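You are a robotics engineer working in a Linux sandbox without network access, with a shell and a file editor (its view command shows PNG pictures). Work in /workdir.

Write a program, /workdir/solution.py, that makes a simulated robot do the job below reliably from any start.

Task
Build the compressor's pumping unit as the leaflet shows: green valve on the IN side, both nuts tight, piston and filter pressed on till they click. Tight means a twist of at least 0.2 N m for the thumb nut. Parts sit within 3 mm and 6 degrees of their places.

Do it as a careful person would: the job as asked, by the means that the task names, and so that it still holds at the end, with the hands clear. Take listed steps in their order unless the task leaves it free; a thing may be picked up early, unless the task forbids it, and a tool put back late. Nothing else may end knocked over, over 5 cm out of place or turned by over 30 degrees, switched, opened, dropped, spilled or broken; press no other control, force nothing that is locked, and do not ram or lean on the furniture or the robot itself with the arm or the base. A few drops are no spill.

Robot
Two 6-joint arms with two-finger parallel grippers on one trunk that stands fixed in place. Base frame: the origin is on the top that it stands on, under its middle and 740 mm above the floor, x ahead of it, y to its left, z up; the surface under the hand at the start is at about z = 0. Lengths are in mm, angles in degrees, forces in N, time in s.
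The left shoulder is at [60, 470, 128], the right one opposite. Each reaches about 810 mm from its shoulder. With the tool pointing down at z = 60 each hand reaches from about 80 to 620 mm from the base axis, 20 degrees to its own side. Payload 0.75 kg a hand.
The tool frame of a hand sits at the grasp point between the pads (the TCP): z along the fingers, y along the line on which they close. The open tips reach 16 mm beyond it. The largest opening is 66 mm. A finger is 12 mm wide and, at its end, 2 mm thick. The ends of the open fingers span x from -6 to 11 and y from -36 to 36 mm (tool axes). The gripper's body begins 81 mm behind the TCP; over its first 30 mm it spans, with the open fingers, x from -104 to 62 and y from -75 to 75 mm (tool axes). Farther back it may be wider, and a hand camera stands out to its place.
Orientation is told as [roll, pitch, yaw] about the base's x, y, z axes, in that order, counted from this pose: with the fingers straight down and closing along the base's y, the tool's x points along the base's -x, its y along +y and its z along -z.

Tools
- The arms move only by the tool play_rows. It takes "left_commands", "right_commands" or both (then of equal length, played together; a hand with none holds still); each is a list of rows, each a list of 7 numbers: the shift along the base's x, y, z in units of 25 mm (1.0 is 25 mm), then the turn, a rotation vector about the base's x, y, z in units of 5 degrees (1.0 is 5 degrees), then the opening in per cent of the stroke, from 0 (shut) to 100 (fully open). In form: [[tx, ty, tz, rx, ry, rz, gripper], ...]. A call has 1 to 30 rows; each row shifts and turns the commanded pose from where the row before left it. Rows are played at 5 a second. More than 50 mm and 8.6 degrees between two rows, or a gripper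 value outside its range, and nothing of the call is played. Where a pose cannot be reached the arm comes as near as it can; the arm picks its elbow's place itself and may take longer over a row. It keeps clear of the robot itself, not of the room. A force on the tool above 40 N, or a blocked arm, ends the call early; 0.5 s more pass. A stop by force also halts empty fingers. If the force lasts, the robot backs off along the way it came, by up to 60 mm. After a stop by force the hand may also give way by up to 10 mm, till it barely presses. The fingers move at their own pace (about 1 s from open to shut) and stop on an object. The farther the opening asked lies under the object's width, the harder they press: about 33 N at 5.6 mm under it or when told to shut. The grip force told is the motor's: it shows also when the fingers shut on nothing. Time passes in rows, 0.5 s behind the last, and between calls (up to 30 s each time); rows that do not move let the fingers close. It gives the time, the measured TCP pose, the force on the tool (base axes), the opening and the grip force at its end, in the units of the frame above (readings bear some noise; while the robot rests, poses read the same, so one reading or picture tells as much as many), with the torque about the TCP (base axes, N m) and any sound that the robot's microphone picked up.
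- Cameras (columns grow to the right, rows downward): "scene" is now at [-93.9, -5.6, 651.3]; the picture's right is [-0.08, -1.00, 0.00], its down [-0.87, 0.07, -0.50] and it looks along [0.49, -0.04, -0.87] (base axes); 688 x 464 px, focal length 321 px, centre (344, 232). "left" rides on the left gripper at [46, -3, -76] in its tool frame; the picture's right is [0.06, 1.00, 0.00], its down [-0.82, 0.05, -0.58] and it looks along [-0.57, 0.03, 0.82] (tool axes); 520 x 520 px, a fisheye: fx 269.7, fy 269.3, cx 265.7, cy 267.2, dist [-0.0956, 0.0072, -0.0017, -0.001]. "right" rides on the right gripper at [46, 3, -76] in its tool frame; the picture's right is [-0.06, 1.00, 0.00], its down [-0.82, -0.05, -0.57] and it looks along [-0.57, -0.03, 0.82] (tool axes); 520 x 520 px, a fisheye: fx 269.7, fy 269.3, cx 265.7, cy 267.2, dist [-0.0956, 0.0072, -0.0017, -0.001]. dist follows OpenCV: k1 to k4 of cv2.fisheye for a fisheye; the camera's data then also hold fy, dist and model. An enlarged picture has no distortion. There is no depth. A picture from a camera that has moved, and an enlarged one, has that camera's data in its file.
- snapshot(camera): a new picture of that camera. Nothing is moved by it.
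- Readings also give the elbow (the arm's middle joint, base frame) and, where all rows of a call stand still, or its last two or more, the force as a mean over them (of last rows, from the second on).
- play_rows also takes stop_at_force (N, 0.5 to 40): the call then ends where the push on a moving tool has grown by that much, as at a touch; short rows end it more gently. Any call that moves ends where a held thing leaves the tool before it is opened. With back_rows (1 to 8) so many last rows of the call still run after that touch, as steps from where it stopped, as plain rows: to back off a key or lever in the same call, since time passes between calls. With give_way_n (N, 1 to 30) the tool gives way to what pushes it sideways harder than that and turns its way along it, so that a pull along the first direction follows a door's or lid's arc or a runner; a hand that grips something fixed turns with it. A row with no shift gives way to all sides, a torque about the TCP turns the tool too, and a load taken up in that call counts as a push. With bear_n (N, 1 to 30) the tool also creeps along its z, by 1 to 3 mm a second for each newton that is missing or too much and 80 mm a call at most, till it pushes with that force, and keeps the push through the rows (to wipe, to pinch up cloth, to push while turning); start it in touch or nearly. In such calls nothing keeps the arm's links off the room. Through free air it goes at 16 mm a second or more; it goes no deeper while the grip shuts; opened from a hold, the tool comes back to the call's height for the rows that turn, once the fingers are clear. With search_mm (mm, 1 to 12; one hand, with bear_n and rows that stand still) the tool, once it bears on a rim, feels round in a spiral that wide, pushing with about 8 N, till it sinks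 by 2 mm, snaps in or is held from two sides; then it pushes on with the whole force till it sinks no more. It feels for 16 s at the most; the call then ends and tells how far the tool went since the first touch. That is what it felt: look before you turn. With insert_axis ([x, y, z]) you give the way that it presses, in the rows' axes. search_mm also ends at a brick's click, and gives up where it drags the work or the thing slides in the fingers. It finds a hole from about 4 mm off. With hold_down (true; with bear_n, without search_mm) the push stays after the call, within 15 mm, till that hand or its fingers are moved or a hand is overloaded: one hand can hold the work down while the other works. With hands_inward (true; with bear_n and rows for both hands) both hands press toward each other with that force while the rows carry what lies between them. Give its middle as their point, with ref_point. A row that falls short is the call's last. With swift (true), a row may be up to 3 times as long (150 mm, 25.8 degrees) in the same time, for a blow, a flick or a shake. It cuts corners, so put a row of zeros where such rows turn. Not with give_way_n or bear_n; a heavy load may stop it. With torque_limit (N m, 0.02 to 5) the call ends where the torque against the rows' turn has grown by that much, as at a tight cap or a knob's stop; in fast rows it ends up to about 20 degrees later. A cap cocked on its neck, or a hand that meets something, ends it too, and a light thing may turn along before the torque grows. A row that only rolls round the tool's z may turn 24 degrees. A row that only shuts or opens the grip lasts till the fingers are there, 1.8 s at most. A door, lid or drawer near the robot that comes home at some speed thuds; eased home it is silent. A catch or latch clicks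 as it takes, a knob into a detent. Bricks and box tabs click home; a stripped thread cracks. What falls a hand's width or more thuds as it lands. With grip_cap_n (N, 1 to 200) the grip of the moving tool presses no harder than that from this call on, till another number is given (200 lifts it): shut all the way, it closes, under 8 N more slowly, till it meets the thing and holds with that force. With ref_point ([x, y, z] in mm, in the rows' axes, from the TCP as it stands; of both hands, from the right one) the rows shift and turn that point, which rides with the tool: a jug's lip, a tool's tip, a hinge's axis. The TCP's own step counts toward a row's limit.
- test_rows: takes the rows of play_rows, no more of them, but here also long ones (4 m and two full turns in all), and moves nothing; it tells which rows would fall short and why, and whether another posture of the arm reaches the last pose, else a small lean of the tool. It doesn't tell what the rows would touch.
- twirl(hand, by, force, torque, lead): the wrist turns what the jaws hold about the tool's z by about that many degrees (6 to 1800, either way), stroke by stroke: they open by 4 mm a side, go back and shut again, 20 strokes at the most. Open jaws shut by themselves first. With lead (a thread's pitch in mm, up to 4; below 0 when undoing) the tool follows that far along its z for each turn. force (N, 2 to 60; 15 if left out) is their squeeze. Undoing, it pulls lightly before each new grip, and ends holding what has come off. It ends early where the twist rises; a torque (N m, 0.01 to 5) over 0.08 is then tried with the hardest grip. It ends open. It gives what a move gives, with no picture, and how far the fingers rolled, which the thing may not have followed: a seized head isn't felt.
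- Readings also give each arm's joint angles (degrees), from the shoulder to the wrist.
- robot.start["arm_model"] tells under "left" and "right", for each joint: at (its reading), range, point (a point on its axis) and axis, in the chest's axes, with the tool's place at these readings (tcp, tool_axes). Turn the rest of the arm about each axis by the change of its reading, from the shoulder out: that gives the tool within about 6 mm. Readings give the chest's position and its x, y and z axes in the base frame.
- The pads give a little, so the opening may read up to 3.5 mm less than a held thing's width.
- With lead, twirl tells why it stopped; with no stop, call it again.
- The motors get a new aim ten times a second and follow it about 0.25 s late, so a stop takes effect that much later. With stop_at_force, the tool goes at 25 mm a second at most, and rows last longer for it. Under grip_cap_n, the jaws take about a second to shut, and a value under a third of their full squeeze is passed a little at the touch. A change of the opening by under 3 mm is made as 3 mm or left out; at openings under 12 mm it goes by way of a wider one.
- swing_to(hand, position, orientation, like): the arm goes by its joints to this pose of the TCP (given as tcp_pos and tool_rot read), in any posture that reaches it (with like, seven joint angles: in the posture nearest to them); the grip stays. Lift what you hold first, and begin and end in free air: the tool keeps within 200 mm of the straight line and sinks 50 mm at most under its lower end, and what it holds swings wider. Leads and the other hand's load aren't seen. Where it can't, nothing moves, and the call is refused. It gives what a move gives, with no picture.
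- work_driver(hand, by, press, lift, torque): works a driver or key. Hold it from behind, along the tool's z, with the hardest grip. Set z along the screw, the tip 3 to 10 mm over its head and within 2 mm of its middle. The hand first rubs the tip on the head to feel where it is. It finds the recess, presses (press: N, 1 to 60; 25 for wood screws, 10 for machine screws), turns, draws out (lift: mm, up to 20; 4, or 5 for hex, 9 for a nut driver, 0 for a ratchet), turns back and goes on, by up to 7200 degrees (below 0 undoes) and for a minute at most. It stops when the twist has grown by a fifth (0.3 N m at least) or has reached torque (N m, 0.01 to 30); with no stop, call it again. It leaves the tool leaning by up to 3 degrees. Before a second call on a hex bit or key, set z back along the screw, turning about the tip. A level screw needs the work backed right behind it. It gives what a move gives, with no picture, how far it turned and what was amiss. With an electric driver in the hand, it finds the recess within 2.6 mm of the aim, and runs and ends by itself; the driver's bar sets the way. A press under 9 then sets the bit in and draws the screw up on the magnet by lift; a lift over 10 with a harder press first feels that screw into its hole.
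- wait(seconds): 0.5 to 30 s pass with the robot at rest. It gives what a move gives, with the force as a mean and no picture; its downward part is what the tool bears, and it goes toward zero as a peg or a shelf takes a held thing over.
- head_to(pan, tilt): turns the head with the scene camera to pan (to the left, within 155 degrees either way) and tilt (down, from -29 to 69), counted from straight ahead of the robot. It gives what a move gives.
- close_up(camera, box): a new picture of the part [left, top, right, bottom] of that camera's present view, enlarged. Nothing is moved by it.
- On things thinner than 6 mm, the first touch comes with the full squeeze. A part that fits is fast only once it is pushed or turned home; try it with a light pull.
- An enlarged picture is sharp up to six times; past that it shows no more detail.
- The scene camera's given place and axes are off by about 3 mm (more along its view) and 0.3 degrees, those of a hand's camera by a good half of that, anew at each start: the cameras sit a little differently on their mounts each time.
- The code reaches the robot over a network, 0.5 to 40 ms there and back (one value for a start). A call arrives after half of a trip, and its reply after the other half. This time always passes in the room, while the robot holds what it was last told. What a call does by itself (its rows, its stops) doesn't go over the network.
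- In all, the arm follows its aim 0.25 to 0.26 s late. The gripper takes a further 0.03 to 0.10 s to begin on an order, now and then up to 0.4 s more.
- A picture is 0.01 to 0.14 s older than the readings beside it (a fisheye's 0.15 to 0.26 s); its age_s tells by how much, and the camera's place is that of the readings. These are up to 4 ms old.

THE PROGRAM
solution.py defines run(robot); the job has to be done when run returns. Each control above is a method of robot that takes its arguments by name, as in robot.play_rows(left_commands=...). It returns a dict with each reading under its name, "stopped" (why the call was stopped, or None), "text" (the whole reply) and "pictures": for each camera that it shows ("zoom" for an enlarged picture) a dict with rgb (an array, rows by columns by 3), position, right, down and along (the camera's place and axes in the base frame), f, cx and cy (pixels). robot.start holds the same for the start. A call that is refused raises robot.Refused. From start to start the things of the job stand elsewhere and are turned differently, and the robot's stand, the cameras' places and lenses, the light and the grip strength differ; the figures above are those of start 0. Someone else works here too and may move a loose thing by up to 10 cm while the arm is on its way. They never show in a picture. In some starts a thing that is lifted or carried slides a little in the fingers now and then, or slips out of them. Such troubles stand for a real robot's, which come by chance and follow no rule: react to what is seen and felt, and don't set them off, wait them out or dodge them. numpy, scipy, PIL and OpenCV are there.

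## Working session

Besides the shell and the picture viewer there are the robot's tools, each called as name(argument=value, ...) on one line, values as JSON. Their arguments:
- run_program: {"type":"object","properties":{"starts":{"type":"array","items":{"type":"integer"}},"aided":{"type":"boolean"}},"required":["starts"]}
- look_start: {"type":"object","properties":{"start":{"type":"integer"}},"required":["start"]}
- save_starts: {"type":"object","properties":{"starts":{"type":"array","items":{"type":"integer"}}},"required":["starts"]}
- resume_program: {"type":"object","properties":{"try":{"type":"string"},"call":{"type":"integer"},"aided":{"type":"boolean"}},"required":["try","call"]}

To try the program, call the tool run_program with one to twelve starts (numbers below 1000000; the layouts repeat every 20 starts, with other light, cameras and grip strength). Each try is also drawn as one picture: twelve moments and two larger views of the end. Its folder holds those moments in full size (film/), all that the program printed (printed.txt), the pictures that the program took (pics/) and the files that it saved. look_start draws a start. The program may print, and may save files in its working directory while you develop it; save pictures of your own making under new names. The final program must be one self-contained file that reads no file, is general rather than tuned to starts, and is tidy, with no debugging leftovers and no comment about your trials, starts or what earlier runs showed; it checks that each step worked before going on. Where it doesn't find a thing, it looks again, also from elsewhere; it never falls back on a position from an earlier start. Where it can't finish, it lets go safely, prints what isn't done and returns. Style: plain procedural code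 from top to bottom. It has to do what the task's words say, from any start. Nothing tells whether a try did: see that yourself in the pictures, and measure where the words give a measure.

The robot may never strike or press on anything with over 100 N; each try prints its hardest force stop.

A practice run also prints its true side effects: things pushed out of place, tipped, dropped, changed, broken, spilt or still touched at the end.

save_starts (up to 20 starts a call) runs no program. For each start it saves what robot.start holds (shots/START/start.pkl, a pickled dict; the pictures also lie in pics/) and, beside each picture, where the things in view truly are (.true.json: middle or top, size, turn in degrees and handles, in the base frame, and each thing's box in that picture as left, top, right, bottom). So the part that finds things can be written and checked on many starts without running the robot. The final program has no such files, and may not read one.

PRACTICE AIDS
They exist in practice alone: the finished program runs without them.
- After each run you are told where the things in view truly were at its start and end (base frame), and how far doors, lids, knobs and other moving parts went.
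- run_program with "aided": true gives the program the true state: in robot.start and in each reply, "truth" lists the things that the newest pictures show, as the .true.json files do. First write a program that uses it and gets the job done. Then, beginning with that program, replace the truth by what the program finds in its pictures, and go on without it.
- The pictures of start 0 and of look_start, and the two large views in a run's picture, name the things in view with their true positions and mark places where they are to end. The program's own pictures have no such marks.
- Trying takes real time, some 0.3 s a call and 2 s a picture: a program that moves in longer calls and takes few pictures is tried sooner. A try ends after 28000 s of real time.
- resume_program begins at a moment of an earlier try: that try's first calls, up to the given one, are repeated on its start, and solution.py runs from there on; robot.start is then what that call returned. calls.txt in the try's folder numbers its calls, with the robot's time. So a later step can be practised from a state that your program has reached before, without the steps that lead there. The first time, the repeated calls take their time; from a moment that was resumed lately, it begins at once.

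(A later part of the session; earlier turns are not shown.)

```bash
cd /workdir; wc -l dev/src/*; cat dev/build.sh dev/final.sh
```

```text
   95 dev/src/10_geometry.py
  127 dev/src/20_arm.py
  229 dev/src/30_cameras.py
  124 dev/src/40_shapes.py
  108 dev/src/50_edges.py
   56 dev/src/55_calibrate.py
  183 dev/src/57_finding.py
  338 dev/src/60_planning.py
  453 dev/src/70_handling.py
  128 dev/src/80_job.py
 1841 total
#!/bin/bash
cd /workdir; cat dev/src/[1-8]*.py dev/harness.py ${1:+dev/$1} > solution.py; python3 -m py_compile solution.py
#!/bin/bash
# final build: no dev lines, no harness
cd /workdir; cat dev/src/[1-8]*.py | grep -v '#D$' | python3 -c "import sys;print(sys.stdin.read().rstrip())" > solution.py; python3 -m py_compile solution.py; python3 -m pyflakes solution.py 2>/dev/null; wc -l solution.py; grep -n -E "log\(|keep\(|checkpoint|trail\b" solution.py
```

```bash
cd /workdir; cat dev/src/80_job*
```

```text
# ---------------------------------------------------------------- the job

# The leaflet's steps: the part, its seat toward the IN side and its height, the height at which it first
# meets the pump, and how far over its seat it rests before it is pressed or screwed home.
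LEAFLET = [("piston", 0, 72, ROD_TOP, 1), ("liner", 0, 62, 100, 0), ("finned cylinder", 0, DECK, STUD_TOP, 0),
           ("valve plate", 0, 112, STUD_TOP, 0), ("green valve", POCKET_X, 116, 122, 0),
           ("red valve", -POCKET_X, 116, 122, 0), ("head", 0, 122, STUD_TOP, 0),
           ("spacer", STUD_X, 146, STUD_TOP, 0), ("spacer", -STUD_X, 146, STUD_TOP, 0),
           ("nut", STUD_X, 154, STUD_TOP, NUT_TRAVEL), ("nut", -STUD_X, 154, STUD_TOP, NUT_TRAVEL),
           ("filter", 0, 146, 158, 1)]
CLICKING = ("piston", "filter")


def fetch(w, step):
    """Picks up a part for the step, by way of better places on the bench where needed."""
    for _ in range(6):
        plans = [(plan, part) for part in w.parts if part.kind == step.kind and part.place == "bench"
                 for plan in [plan_move(w, part, seat_of(w, step))] if plan]
        if not plans:
            raise Setback("there is no %s that a hand can get at" % step.kind)
        plan, part = min(plans, key=lambda way: way[0].total)
        log(step.kind, plan.hand, 'leans %.0f/%.0f' % (lean_of(plan.tool), lean_of(plan.goal @ inv(plan.held))), 'cost %.1f/%.1f' % (plan.cost, plan.total), plan.final or plan.goal[:3, 3], plan.sweep or '', '' if plan.clean else 'rough', 't', w.now['clock'], 'call', _N[0])  #D
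        pick_up(w, part, plan)
        if plan.final:
            return part
        set_down(w, part, plan.goal)
    raise Setback("the %s cannot be brought to the pump" % step.kind)


def prepare(w, step):
    """Gets to know the bench. Where the pump stands in its own way, clears its path and shifts it a little."""
    if w.grain is None:
        survey(w, calibrate(w))
    if not w.inlet_side:
        raise Setback("the crankcase and its labels are not found")
    checkpoint(w, 'cal')  #D
    pick, shift = plan_shift(w) or (None, None)
    if pick:
        for part in in_the_way(w, shift):
            plan = plan_move(w, part)
            log('clear', part.kind, plan and (plan.hand, plan.goal[:3, 3], plan.clean, lean_of(plan.tool)))  #D
            if plan:
                pick_up(w, part, plan)
                set_down(w, part, plan.goal)
        log('shift', shift, pick.hand, lean_of(pick.tool), 'call', _N[0])  #D
        shift_pump(w, pick, shift)
        park(w, *SIDE)
        survey(w, bench_tiles(w))
        checkpoint(w, 'shifted')  #D


def mount(w, step):
    """Puts a part on the pump, makes it fast, and checks that it sits."""
    if step.part:
        take_hold_again(w, step)
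    else:
        part = fetch(w, step)
        w.clicks = 0
        put_on(w, part, step)
    if step.kind == "nut":
        screw_down(w, step)
    withdraw(w, step)
    hand = press_home(w, step) if step.kind in CLICKING and not w.clicks else step.part.plan.hand
    gap = gap_under(w, hand, step)
    if gap is None or gap > (6.5 if step.kind in CLICKING else 2.5):
        raise Setback("the %s does not sit on its place" % step.kind)
    step.part.pose[2, 3] = seat_of(w, step)[2, 3]
    checkpoint(w, str(w.steps.index(step)))  #D


def clear_hands(w, step):
    """Puts down what a hand still holds, and parks both. A part that was lost over its seat may be on it."""
    for part in [part for part in w.parts if part.place == "hand"]:
        over_pump = norm((true_pose(w, part.plan.hand) @ part.held - seat_of(w, step))[:2, 3]) < 8
        if holds(w, part):
            if not over_pump:
                draw_in(w, part)
            heights = room(w)
            places = resting_places(w, part, dict.fromkeys(SIDE, 0.0), heights)
            place = best_resting(w, part.plan.hand, part.plan, places, heights)[1]
            set_down(w, part, part.home if place is None else place)
        elif over_pump and part.plan.final:
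            part.pose, part.place, step.part = part.plan.goal, "pump", part
        else:
            w.parts = others(w, part)
    for hand in SIDE:
        if norm(miss_of(w, hand, park_pose(hand))) > 30:
            set_opening(w, hand, max(w.opening[hand], w.now[hand + "_opening"] + 10))
    park(w, *SIDE)


def persist(w, action, step):
    """Works at an action till it is done. After each setback, everything is looked at anew."""
    for attempt in range(8):
        try:
            if attempt:
                clear_hands(w, step)
                survey(w, bench_tiles(w))
            action(w, step)
            return True
        except (Setback, ValueError) as trouble:
            print("Trouble with the %s: %s" % (step.kind, str(trouble)[:80]))
            w.setbacks += [true_pose(w, hand) for hand in SIDE]
    return False


def give_up(w, undone):
    """Lowers what a hand could not take elsewhere till it rests, lets go, and tells what is left to do."""
    for part in [part for part in w.parts if part.place == "hand"]:
        with suppress(Setback):
            sink(w, part.plan.hand, true_pose(w, part.plan.hand)[2, 3])
        with suppress(Setback):
            let_go(w, part)
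            nudge(w, part.plan.hand, HOVER * UP)
    print("Not done:", ", ".join(step.kind for step in undone))


def run(robot):
    w = new_world(robot)
    w.steps = [SimpleNamespace(kind=kind, x=x, z=z, entry=entry, rest=rest, part=None)
               for kind, x, z, entry, rest in LEAFLET]
    undone = list(w.steps)
    if persist(w, prepare, undone[0]):
        while undone and persist(w, mount, undone[0]):
            undone.pop(0)
    persist(w, clear_hands, (undone or w.steps)[0])
    if undone:
        give_up(w, undone)
```

```bash
cd /workdir; cat dev/src/70_handling.py
```

```text
# ---------------------------------------------------------------- moving about


def must(reply):
    if reply["stopped"]:
        raise Setback(reply["stopped"])
    return reply


def travel(w, hand, goal, load=None):
    """Lifts the hand, carries it over all that stands in the way, and lowers it onto the goal."""
    heights, start = room(w)[11.0], true_pose(w, hand)
    points = hand_points(round(w.now[hand + "_opening"]))
    if load:
        form = SHAPES[load.kind]
        bounds = box(*np.outer([form.length, form.width], [-0.5, 0.5]), (0, form.height))
        points = np.vstack([points, apply(load.held, skin(bounds))])
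    for z in np.arange(max(start[2, 3], goal[2, 3]), 420, 15):
        first, last = lifted(hand, start, z), lifted(hand, goal, z)
        if all(clash(heights, apply(T, points)) < -20 for T in [first, *route(hand, first, last, 15)]):
            break
    for _ in range(3):
        now = true_pose(w, hand)[2, 3]
        if now < z - 8:
            must(move(w, hand, *(lifted(hand, start, h) for h in np.arange(z + 5, now + 10, -22)[::-1]), step=35))
    must(move(w, hand, last, step=40))
    must(move(w, hand, *(lifted(hand, goal, h) for h in np.arange(goal[2, 3] + 18, z, 18)[::-1]), goal, rest=2))


def park(w, *hands):
    for hand in hands:
        if norm(miss_of(w, hand, park_pose(hand))) > 30:
            travel(w, hand, park_pose(hand))


def make_way_for(w, hand):
    park(w, *(other for other in SIDE if other != hand))


def miss_of(w, hand, goal):
    return true_pose(w, hand)[:3, 3] - goal[:3, 3]


def settle(w, hand, goal, within):
    """Comes down to a pose in free air. The joints stick at small steps, so each try starts from above."""
    must(move(w, hand, shifted(goal, 9 * UP), step=10))
    trail = [miss_of(w, hand, goal)]  #D
    for tries in range(6):
        must(move(w, hand, shifted(goal, 8 * UP), goal, step=5))
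        miss, goal = miss_of(w, hand, goal), pose(goal[:3, 3], true_pose(w, hand)[:3, :3])
        trail.append(miss)  #D
        if norm(miss * [1, 1, 0.5]) < within * (1 + tries / 8):
            break
    log('  settle', *trail)  #D
    if norm(miss) > 5:
        raise Setback("the hand cannot get to its place")


def sink(w, hand, depth):
    """Goes straight down by so much, or till something holds the tool up."""
    stage, owed = 9.0, 0.0
    trail = []  #D
    while depth > 0.7 and owed < 9:
        before, stage = true_pose(w, hand)[2, 3], min(stage, depth + 2)
        must(nudge(w, hand, -stage * UP, step=5))
        gain = before - true_pose(w, hand)[2, 3]
        depth, owed = depth - gain, stage - gain + owed * (gain < 2.5)
        trail.append('%.0f>%.1f' % (stage, gain))  #D
        stage = 5.0 if owed > 3 else 16.0
    log('  sink', *trail, 'left %.1f' % depth, w.now[hand + '_ft_force'])  #D


# ---------------------------------------------------------------- looking for the parts


def solids_of(parts):
    return [planes for part in parts for planes in placed_solids(SHAPES[part.kind].solids, part.pose)]


def others(w, *skipped):
    return [part for part in w.parts if all(part is not other for other in skipped)]


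def move_pump(w, motion):
    for part in w.parts:
        if part.place == "pump":
            part.pose = motion @ part.pose


def read_labels(w, paints, eye):
    """Finds the green IN and the red OUT label, which tell the crankcase's front and its inlet's side."""
    patch = np.mgrid[24:47, -46:-37, 7:8].reshape(3, -1).T

    def share(colour, T, side):
        cells = np.rint(cast(eye, apply(T, patch * [side, 1, 1])) - MAP_CORNER).astype(int)
        return paints[colour][tuple(np.clip(cells, 0, np.subtract(MAP_SIZE, 1)).T)].mean()

    score, T, side = max(((share("green", T, side) + share("red", T, -side), T, side)
                          for T in alike("crankcase", w.crankcase.pose) for side in (-1, 1)), key=lambda way: way[0])
    log('  labels', round(score, 2), side)  #D
    if score > 0.5:
        w.crankcase.pose, w.inlet_side = T, side


def find_pump(w, views, paints):
    """Finds the crankcase, and carries along what is mounted on it."""
    found = max(guesses(views, paints, "crankcase", 0.35), key=lambda guess: guess.merit, default=None)
    if found is None:
        return False
    if w.crankcase is None:
        w.crankcase, w.pump_home, found.place = found, found.pose[:3, 3].copy(), "pump"
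        w.parts.append(found)
    T = max(alike("crankcase", found.pose), key=lambda T: T[:3, 0] @ w.crankcase.pose[:3, 0])
    move_pump(w, T @ inv(w.crankcase.pose))
    return True


def missing_kinds(w):
    kinds = [step.kind for step in w.steps]
    for part in others(w, w.crankcase):
        kinds.remove(part.kind)
    return kinds


def take_stock(w, views):
    """Adds what these views of the bench show to the known parts. Returns the colours that are left over."""
    eye, paints = views[0].pose[:3, 3], colours(flatten(views))
    if views[0].hand:
        blank(paints, eye, [apply(views[0].tool, lump) for lump in finger_lumps(views[0].opening)], 4)
    else:
        w.easel = easel_lumps(paints)
    blank(paints, eye, robot_lumps() + w.easel, 2)
    w.pump_seen = w.pump_seen or find_pump(w, views, paints)
    if w.pump_seen and not w.inlet_side:
        read_labels(w, paints, eye)
    blank(paints, eye, [lump for part in w.parts for lump in lumps_at(part.kind, part.pose)], 3)
    w.parts += identify(views, paints, missing_kinds(w), w.refuted)
    return paints


def look_down_on(w, x, y):
    """Brings a hand's camera over a spot. Returns a wide and an enlarged view, or nothing where no hand reaches."""
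    heights = room(w)
    ways = [(awkwardness(w, hand, T, 0, STROKE, heights) + (lean / 30) ** 2, hand, T) for hand in SIDE
            for yaw in range(0, 360, 30) for lean in (-20, 0, 20) for T in [tool_pose([x, y, 230], yaw, lean)]]
    hand, T = first_allowed(w, ways) or (None, None)
    if hand is None:
        return []
    w.opening[hand] = STROKE
    travel(w, hand, T)
    return [sight(w, hand), close_up(w, hand, box((x - 90, x + 90), (y - 90, y + 90), [0]))]


def survey(w, tiles):
    """Finds the pump and every loose part anew: with the head's camera, and what is hidden from it with the hands'."""
    w.parts, w.pump_seen = [part for part in w.parts if part.place == "pump"], False
    paints, eye = take_stock(w, tiles), tiles[0].pose[:3, 3]
    middle = w.crankcase.pose[:2, 3] if w.crankcase else np.array([250.0, 0.0])
    behind = unit(middle - eye[:2])
    spots = [middle + 110 * behind + [0, aside] for aside in (0, 70, -70)] + sorted(
        np.mgrid[130:401:135, -450:451:180].reshape(2, -1).T, key=lambda spot: norm(spot - middle))
    for spot in spots:
        if missing_kinds(w) or not (w.pump_seen and w.inlet_side):
            log('  look for', missing_kinds(w), spot)  #D
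            views = look_down_on(w, *spot)
            if views:
                take_stock(w, views)
    blank(paints, eye, robot_lumps() + [lump for part in w.parts for lump in lumps_at(part.kind, part.pose)], 30)
    w.clutter = np.zeros(MAP_SIZE, bool)
    for blob in blobs(list(paints.values()), 400):
        w.clutter[tuple(blob.T)] = True
    log('survey', *['%s%s%s' % (p.kind[:3], p.pose[:2, 3].round().astype(int), 'L' * int(p.pose[2, 2] < .9)) for p in w.parts if p.place == 'bench' or p is w.crankcase], 'missing', missing_kinds(w))  #D


def locate(w, hand, part):
    """Measures a part on the bench with the hand's camera. Returns the motion of its pose."""
    view = close_up(w, hand, np.vstack(lumps_at(part.kind, part.pose)), 16)
    T, share = edge_fit([view], part.kind, part.pose, solids_of(others(w, part)))
    keep(view, visible_edges(view, [(SHAPES[part.kind], T)])); log('  locate', part.kind, (T - part.pose)[:3, 3], round(share, 2))  #D
    if share < 0.6:
        w.refuted.append((part.kind, part.pose))
        raise Setback("the %s is not where it was" % part.kind)
    return T @ inv(part.pose)


def check_hold(w, hand, part):
    """Measures how the part sits in the fingers."""
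    form = SHAPES[part.kind]
    view = close_up(w, hand, np.vstack(lumps_at(part.kind, true_pose(w, hand) @ part.held)), 20)
    motion, share = refit(view, [(form, view.tool @ part.held)], view.tool @ pose(PAD),
                          [2, 0.5, 2, 0.7, 4, 1.5 * (not form.round)])
    if share < 0.5 or not holds(w, part):
        raise Setback("the %s is not held as it should be" % part.kind)
    part.pose = motion @ view.tool @ part.held
    part.held = inv(view.tool) @ part.pose


def locate_pump(w, hand):
    """Measures the pump with the hand's camera; where the load is in the way, from beside it."""
    start, frame, heights = true_pose(w, hand), w.crankcase.pose @ pose([0, 0, 110]), room(w)
    corners = apply(w.crankcase.pose, box((-55, 55), (-35, 35), (DECK, STUD_TOP)))
    marks = [part for part in w.parts if part.place == "pump" and part.kind in ("crankcase", "head")]
    things = [(SHAPES[part.kind], part.pose) for part in marks]

    def blockers(view):
        return [planes for part in others(w, *marks) for planes in placed_solids(
            SHAPES[part.kind].solids, view.tool @ part.held if part.place == "hand" else part.pose)]

    def worth(step):
        view = wide_view(w, hand)
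        view.pose, view.tool, view.opening = shifted(view.pose, step), shifted(start, step), w.now[hand + "_opening"]
        pixels, _, _, slope = edges_in_picture(view, visible_edges(view, things, blockers(view)), frame)
        bounds = project(view, corners)
        slope = slope[np.all((pixels > bounds.min(0)) & (pixels < bounds.max(0)), axis=1), :2]
        sureness = np.linalg.eigvalsh(slope.T @ slope)[0]
        return min(sureness, 40) - norm(step) / 4.5 - 4 * awkwardness(w, hand, view.tool, 0, STROKE, heights)

    step = max([rot([0, 0, angle]) @ [far, 0, 0] for far in (0, 55, 90) for angle in range(0, 360 if far else 1, 45)],
               key=worth)
    log('  aside', step, round(worth(step)), np.round(worth(0 * step))) if step.any() else 0  #D
    if step.any():
        must(move(w, hand, shifted(start, step + 3 * UP), step=20, rest=2))
    view = close_up(w, hand, corners)
    motion, share = refit(view, things, frame, [1.8, 1.8, 0.5, 0, 0, 0.8], blockers(view))
    if share < 0.53:
        raise Setback("the pump is not where it was")
    move_pump(w, motion)
    if step.any():
        must(move(w, hand, start, step=20))


def seat_of(w, step):
    return w.crankcase.pose @ pose([step.x * w.inlet_side, 0, step.z])


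def gap_under(w, hand, step, most=0.0):
    """How far over its seat a hand's camera sees a part on the pump, looking up to so high. None if it doesn't."""
    form, seat, fits = SHAPES[step.kind], seat_of(w, step), []
    corners = [lump + z * UP for lump in lumps_at(step.kind, seat) for z in (0, most)]
    view = close_up(w, hand, np.vstack(corners), 12)
    for z in np.arange(0, most + 3, 6):
        edges = visible_edges(view, [(form, shifted(seat, z * UP))], solids_of(others(w, step.part)))
        motion, share = fit_edges(view, edges, seat, [1.2, 1.2, 2.5, 0, 0, 0.5 * (not form.round)])
        fits.append((share, z + motion[2, 3]))
        keep(view, edges, motion); log('  seated', z, (motion @ seat - seat)[:3, 3], round(share, 2), len(edges))  #D
    share, gap = max(fits)
    return gap if share > 0.55 else None


# ---------------------------------------------------------------- handling the parts


def holds(w, part):
    return w.now[part.plan.hand + "_opening"] > part.plan.width - 5


def grip(w, part):
    plan = part.plan
    set_opening(w, plan.hand, plan.width - 9)
    if not holds(w, part) or w.now[plan.hand + "_opening"] > plan.width + (2 if plan.clean else 9):
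        raise Setback("the fingers have missed the " + part.kind)


def let_go(w, part):
    """Stops bearing down, and opens the fingers."""
    nudge(w, part.plan.hand, 0.5 * UP)
    must(set_opening(w, part.plan.hand, max(part.plan.width + RELEASE, w.now[part.plan.hand + "_opening"] + 6)))


def take(w, part, plan):
    """Measures a part on the bench from above and grips it. Returns the pose that the tool was to have."""
    hand, part.plan = plan.hand, plan
    make_way_for(w, hand)
    w.opening[hand] = plan.opening
    travel(w, hand, shifted(plan.tool, HOVER * UP))
    sight(w, hand)
    motion = locate(w, hand, part)
    part.pose, grasp = motion @ part.pose, motion @ plan.tool
    settle(w, hand, grasp, 1.6)
    grip(w, part)
    log('  gripped', w.now[hand + '_opening'], w.now[hand + '_grip_force'], miss_of(w, hand, grasp))  #D
    return grasp


def pick_up(w, part, plan):
    grasp = take(w, part, plan)
    slip = inv(true_pose(w, plan.hand)) @ grasp
    part.held = pose(slip[:3, 3] * [1, 0, 1], rot(rotvec(slip[:3, :3]) * [0, 1, 0])) @ plan.held
    part.place, part.home = "hand", part.pose
    must(move(w, plan.hand, shifted(grasp, HOVER * UP), step=10, rest=2))


def draw_in(w, part):
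    """Where a load is too far out for the shoulder, the elbow lifts it and the wrist curls it inward."""
    hand, q = part.plan.hand, read_joints(w, part.plan.hand)
    if shoulder_torque(hand, read_pose(w, hand), q, part.plan.load) > EASY_TORQUE + 1:
        T = forward(hand, q - [0, 0, 10, 0, 0, 0])
        wrist = shoulder(hand) + wrist_of(hand, T)
        curl = screw(np.r_[wrist, min(45, 122 - q[4]) * unit(np.cross(UP, wrist_of(hand, T)))]) @ pose(-wrist)
        must(play(w, hand, rows_of(w, hand, [read_pose(w, hand), T, *route(hand, T, curl @ T)])))


def set_down(w, part, place):
    """Lowers the held part till it stands on the bench, and lets go."""
    hand = part.plan.hand
    travel(w, hand, shifted(place @ inv(part.held), HOVER * UP), part)
    with suppress(Setback):
        check_hold(w, hand, part)
    goal = place @ inv(part.held)
    if strain(w, hand, goal) < np.inf:
        must(move(w, hand, shifted(goal, 30 * UP), step=10))
    sink(w, hand, (true_pose(w, hand) @ part.held - place)[2, 3] + 1)
    part.pose, part.place = shifted(place, (true_pose(w, hand) @ part.held - place)[:3, 3] * [1, 1, 0]), "bench"
    let_go(w, part)
    must(nudge(w, hand, (HOVER + 5) * UP, step=10))


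def shift_pump(w, pick, shift):
    """Draws the crankcase over the bench by its rod."""
    grasp = take(w, w.crankcase, pick)
    must(move(w, pick.hand, shifted(grasp, shift + UP), step=4, rest=2))
    let_go(w, w.crankcase)
    must(nudge(w, pick.hand, 100 * UP, step=10))
    move_pump(w, pose(shift))


def over_seat(step):
    """How far over its seat a part passes clear of the studs."""
    return (STUD_TOP + 20 - step.z) * UP


def put_on(w, part, step):
    """Brings the held part down onto its seat, and keeps hold of it. Where it catches, the next try aims aside."""
    hand, seat, aside = part.plan.hand, inv(w.crankcase.pose) @ part.plan.goal, np.zeros(3)
    for _ in range(4):
        travel(w, hand, shifted(w.crankcase.pose @ seat @ inv(part.held), over_seat(step)), part)
        sight(w, hand)
        locate_pump(w, hand)
        check_hold(w, hand, part)
        goal = shifted(w.crankcase.pose @ seat @ inv(part.held), aside)
        settle(w, hand, shifted(goal, (step.entry - step.z + 4) * UP), 1.0)
        sink(w, hand, miss_of(w, hand, goal)[2] - max(step.rest - 2, 0))
        off = (true_pose(w, hand) @ part.held)[:3, 3] - seat_of(w, step)[:3, 3]
        log('  foot at', off)  #D
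        if off[2] < step.rest + (1.5 if step.kind == "nut" else 3) and norm(off[:2]) < (2.5 if step.kind == "nut" else 4):
            part.pose, part.place, step.part = shifted(w.crankcase.pose @ seat, step.rest * UP), "pump", part
            return
        aside = -1.2 * unit(rot([0, 0, 35]) @ off * [1, 1, 0])
    raise Setback("the %s does not go on" % part.kind)


def take_hold_again(w, step):
    """Grips a part that was left on the pump, and sets it as far down as it goes by itself."""
    part, hand = step.part, step.part.plan.hand
    make_way_for(w, hand)
    w.opening[hand] = min(STROKE, part.plan.width + RELEASE)
    travel(w, hand, shifted(part.pose @ inv(part.plan.held), over_seat(step)))
    sight(w, hand)
    locate_pump(w, hand)
    gap = gap_under(w, hand, step, step.entry - step.z)
    if gap is None:
        w.parts, step.part = others(w, part), None
        raise Setback("the %s is not on the pump" % step.kind)
    part.pose[2, 3] = seat_of(w, step)[2, 3] + gap
    settle(w, hand, part.pose @ inv(part.plan.held), 1.2)
    grip(w, part)
    sink(w, hand, gap - step.rest)
    part.pose[2, 3] -= max(gap - step.rest, 0)


def withdraw(w, step):
    """Lets go of a part on the pump and lifts the hand off it."""
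    let_go(w, step.part)
    must(nudge(w, step.part.plan.hand, over_seat(step) + 5 * UP, step=15, rest=2))


def press_home(w, step):
    """Presses on a part's top with shut fingertips, harder and harder till it clicks. Returns the hand that did."""
    rise = STUD_TOP + 10 - step.z
    hand, touch = pressing_pose(w, step.part, rise)
    above, touch = shifted(touch, rise * UP), inv(w.crankcase.pose) @ touch
    w.opening[hand] = STROKE
    travel(w, hand, above)
    sight(w, hand)
    locate_pump(w, hand)
    touch = w.crankcase.pose @ touch
    set_opening(w, hand, 0)
    settle(w, hand, shifted(touch, 4 * UP), 1.2)
    sink(w, hand, 6)
    for force in (18, 22, 26, 30):
        if not w.clicks:
            stand_still(w, hand, 6, bear_n=force, insert_axis=[0, 0, -1])
            log('  press', hand, force, miss_of(w, hand, touch), w.now[hand + '_ft_force'], 'lean %.0f' % lean_of(touch))  #D
    must(move(w, hand, shifted(touch, 25 * UP), above, step=15))
    set_opening(w, hand, STROKE)
    if not w.clicks:
        raise Setback("the %s has not clicked" % step.kind)
    return hand


def swing(w, hand, T, axis, first, last, pace=22.0, **options):
    """Takes the tool round an upright axis, from one angle past the pose T to another, sinking as the thread does."""
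    radius = norm((T[:3, 3] - WRIST_TO_TCP * T[:3, 2] - axis)[:2])
    count = int(np.ceil(abs(last - first) / min(pace, 570 / radius)))
    goals = [pose(axis) @ screw([0, 0, PITCH * angle / 360, 0, 0, angle]) @ pose(-axis) @ T
             for angle in np.linspace(first, last, count + 1)[1:]]
    return move(w, hand, *goals, swift=True, **options)


def stroke(w, nut, angles, pace, limit, pull=0.0):
    """Turns the held nut clockwise by way of these angles, up to a torque. Returns the hardest twist that it felt."""
    hand, twist = nut.plan.hand, 0.0
    start = shifted(true_pose(w, hand), pull)
    for first, last in zip(angles, angles[1:]):
        reply = swing(w, hand, start, nut.pose[:3, 3] + pull, -first, -last, pace, rest=0, torque_limit=limit)
        if "torque" in (reply["stopped"] or ""):
            return limit
        twist = max(twist, must(reply)[hand + "_ft_torque"][2] - WRIST_FRICTION)
    return twist


def new_grip(w, step):
    """Lets go of the nut, turns the hand back above it, finds it anew and grips it."""
    nut, hand = step.part, step.part.plan.hand
    angle = (20 - rotvec((true_pose(w, hand) @ nut.plan.held @ inv(nut.pose))[:3, :3])[2]) % 360 - 20
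    nut.pose[2, 3] = max(nut.pose[2, 3] - PITCH * angle / 360, seat_of(w, step)[2, 3])
    let_go(w, nut)
    must(nudge(w, hand, 22 * UP, step=10))
    must(swing(w, hand, shifted(nut.pose @ inv(nut.plan.held), 20 * UP), nut.pose[:3, 3], -max(angle, 5), 0, rest=3))
    motion = locate(w, hand, nut)
    move_pump(w, pose(motion[:3, 3] * [1, 1, 0]))
    nut.pose[2, 3] += motion[2, 3] / 2
    settle(w, hand, shifted(nut.pose @ inv(nut.plan.held), -2 * UP), 1.4)
    grip(w, nut)


def screw_down(w, step):
    """Runs the held nut down its stud, then wrings it slowly: the weaker the fingers' hold, the more often.

    The strokes pull against the way that the pump has crept."""
    nut, twists, home = step.part, [], step.part.pose[:3, 3].copy()
    for _ in range(18 + int(360 * NUT_TRAVEL / PITCH / nut.plan.sweep)):
        if twists:
            twist = stroke(w, nut, range(0, 37, 6), 0.5, 2 * TIGHT)
        else:
            crept = (nut.pose[:3, 3] - home) * [1, 1, 0]
            twist = stroke(w, nut, [0, nut.plan.sweep], 22.0, SEATED, -unit(crept) * min(norm(crept) / 2, 4))
        twists = twists + [twist] if twist >= SEATED else []
        log('  twist %.2f' % twist, 'z %.1f' % nut.pose[2, 3], (inv(true_pose(w, nut.plan.hand)) @ nut.pose)[:3, 3], w.now[nut.plan.hand + '_opening'], w.now[nut.plan.hand + '_grip_force'], truth_of(w, nut))  #D
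        if len(twists) > 3 and max(twists) >= TIGHT and np.median(twists[1:]) + 0.02 * len(twists) >= 1.6 * TIGHT:
            return
        new_grip(w, step)
    raise Setback("the nut does not get tight")
```

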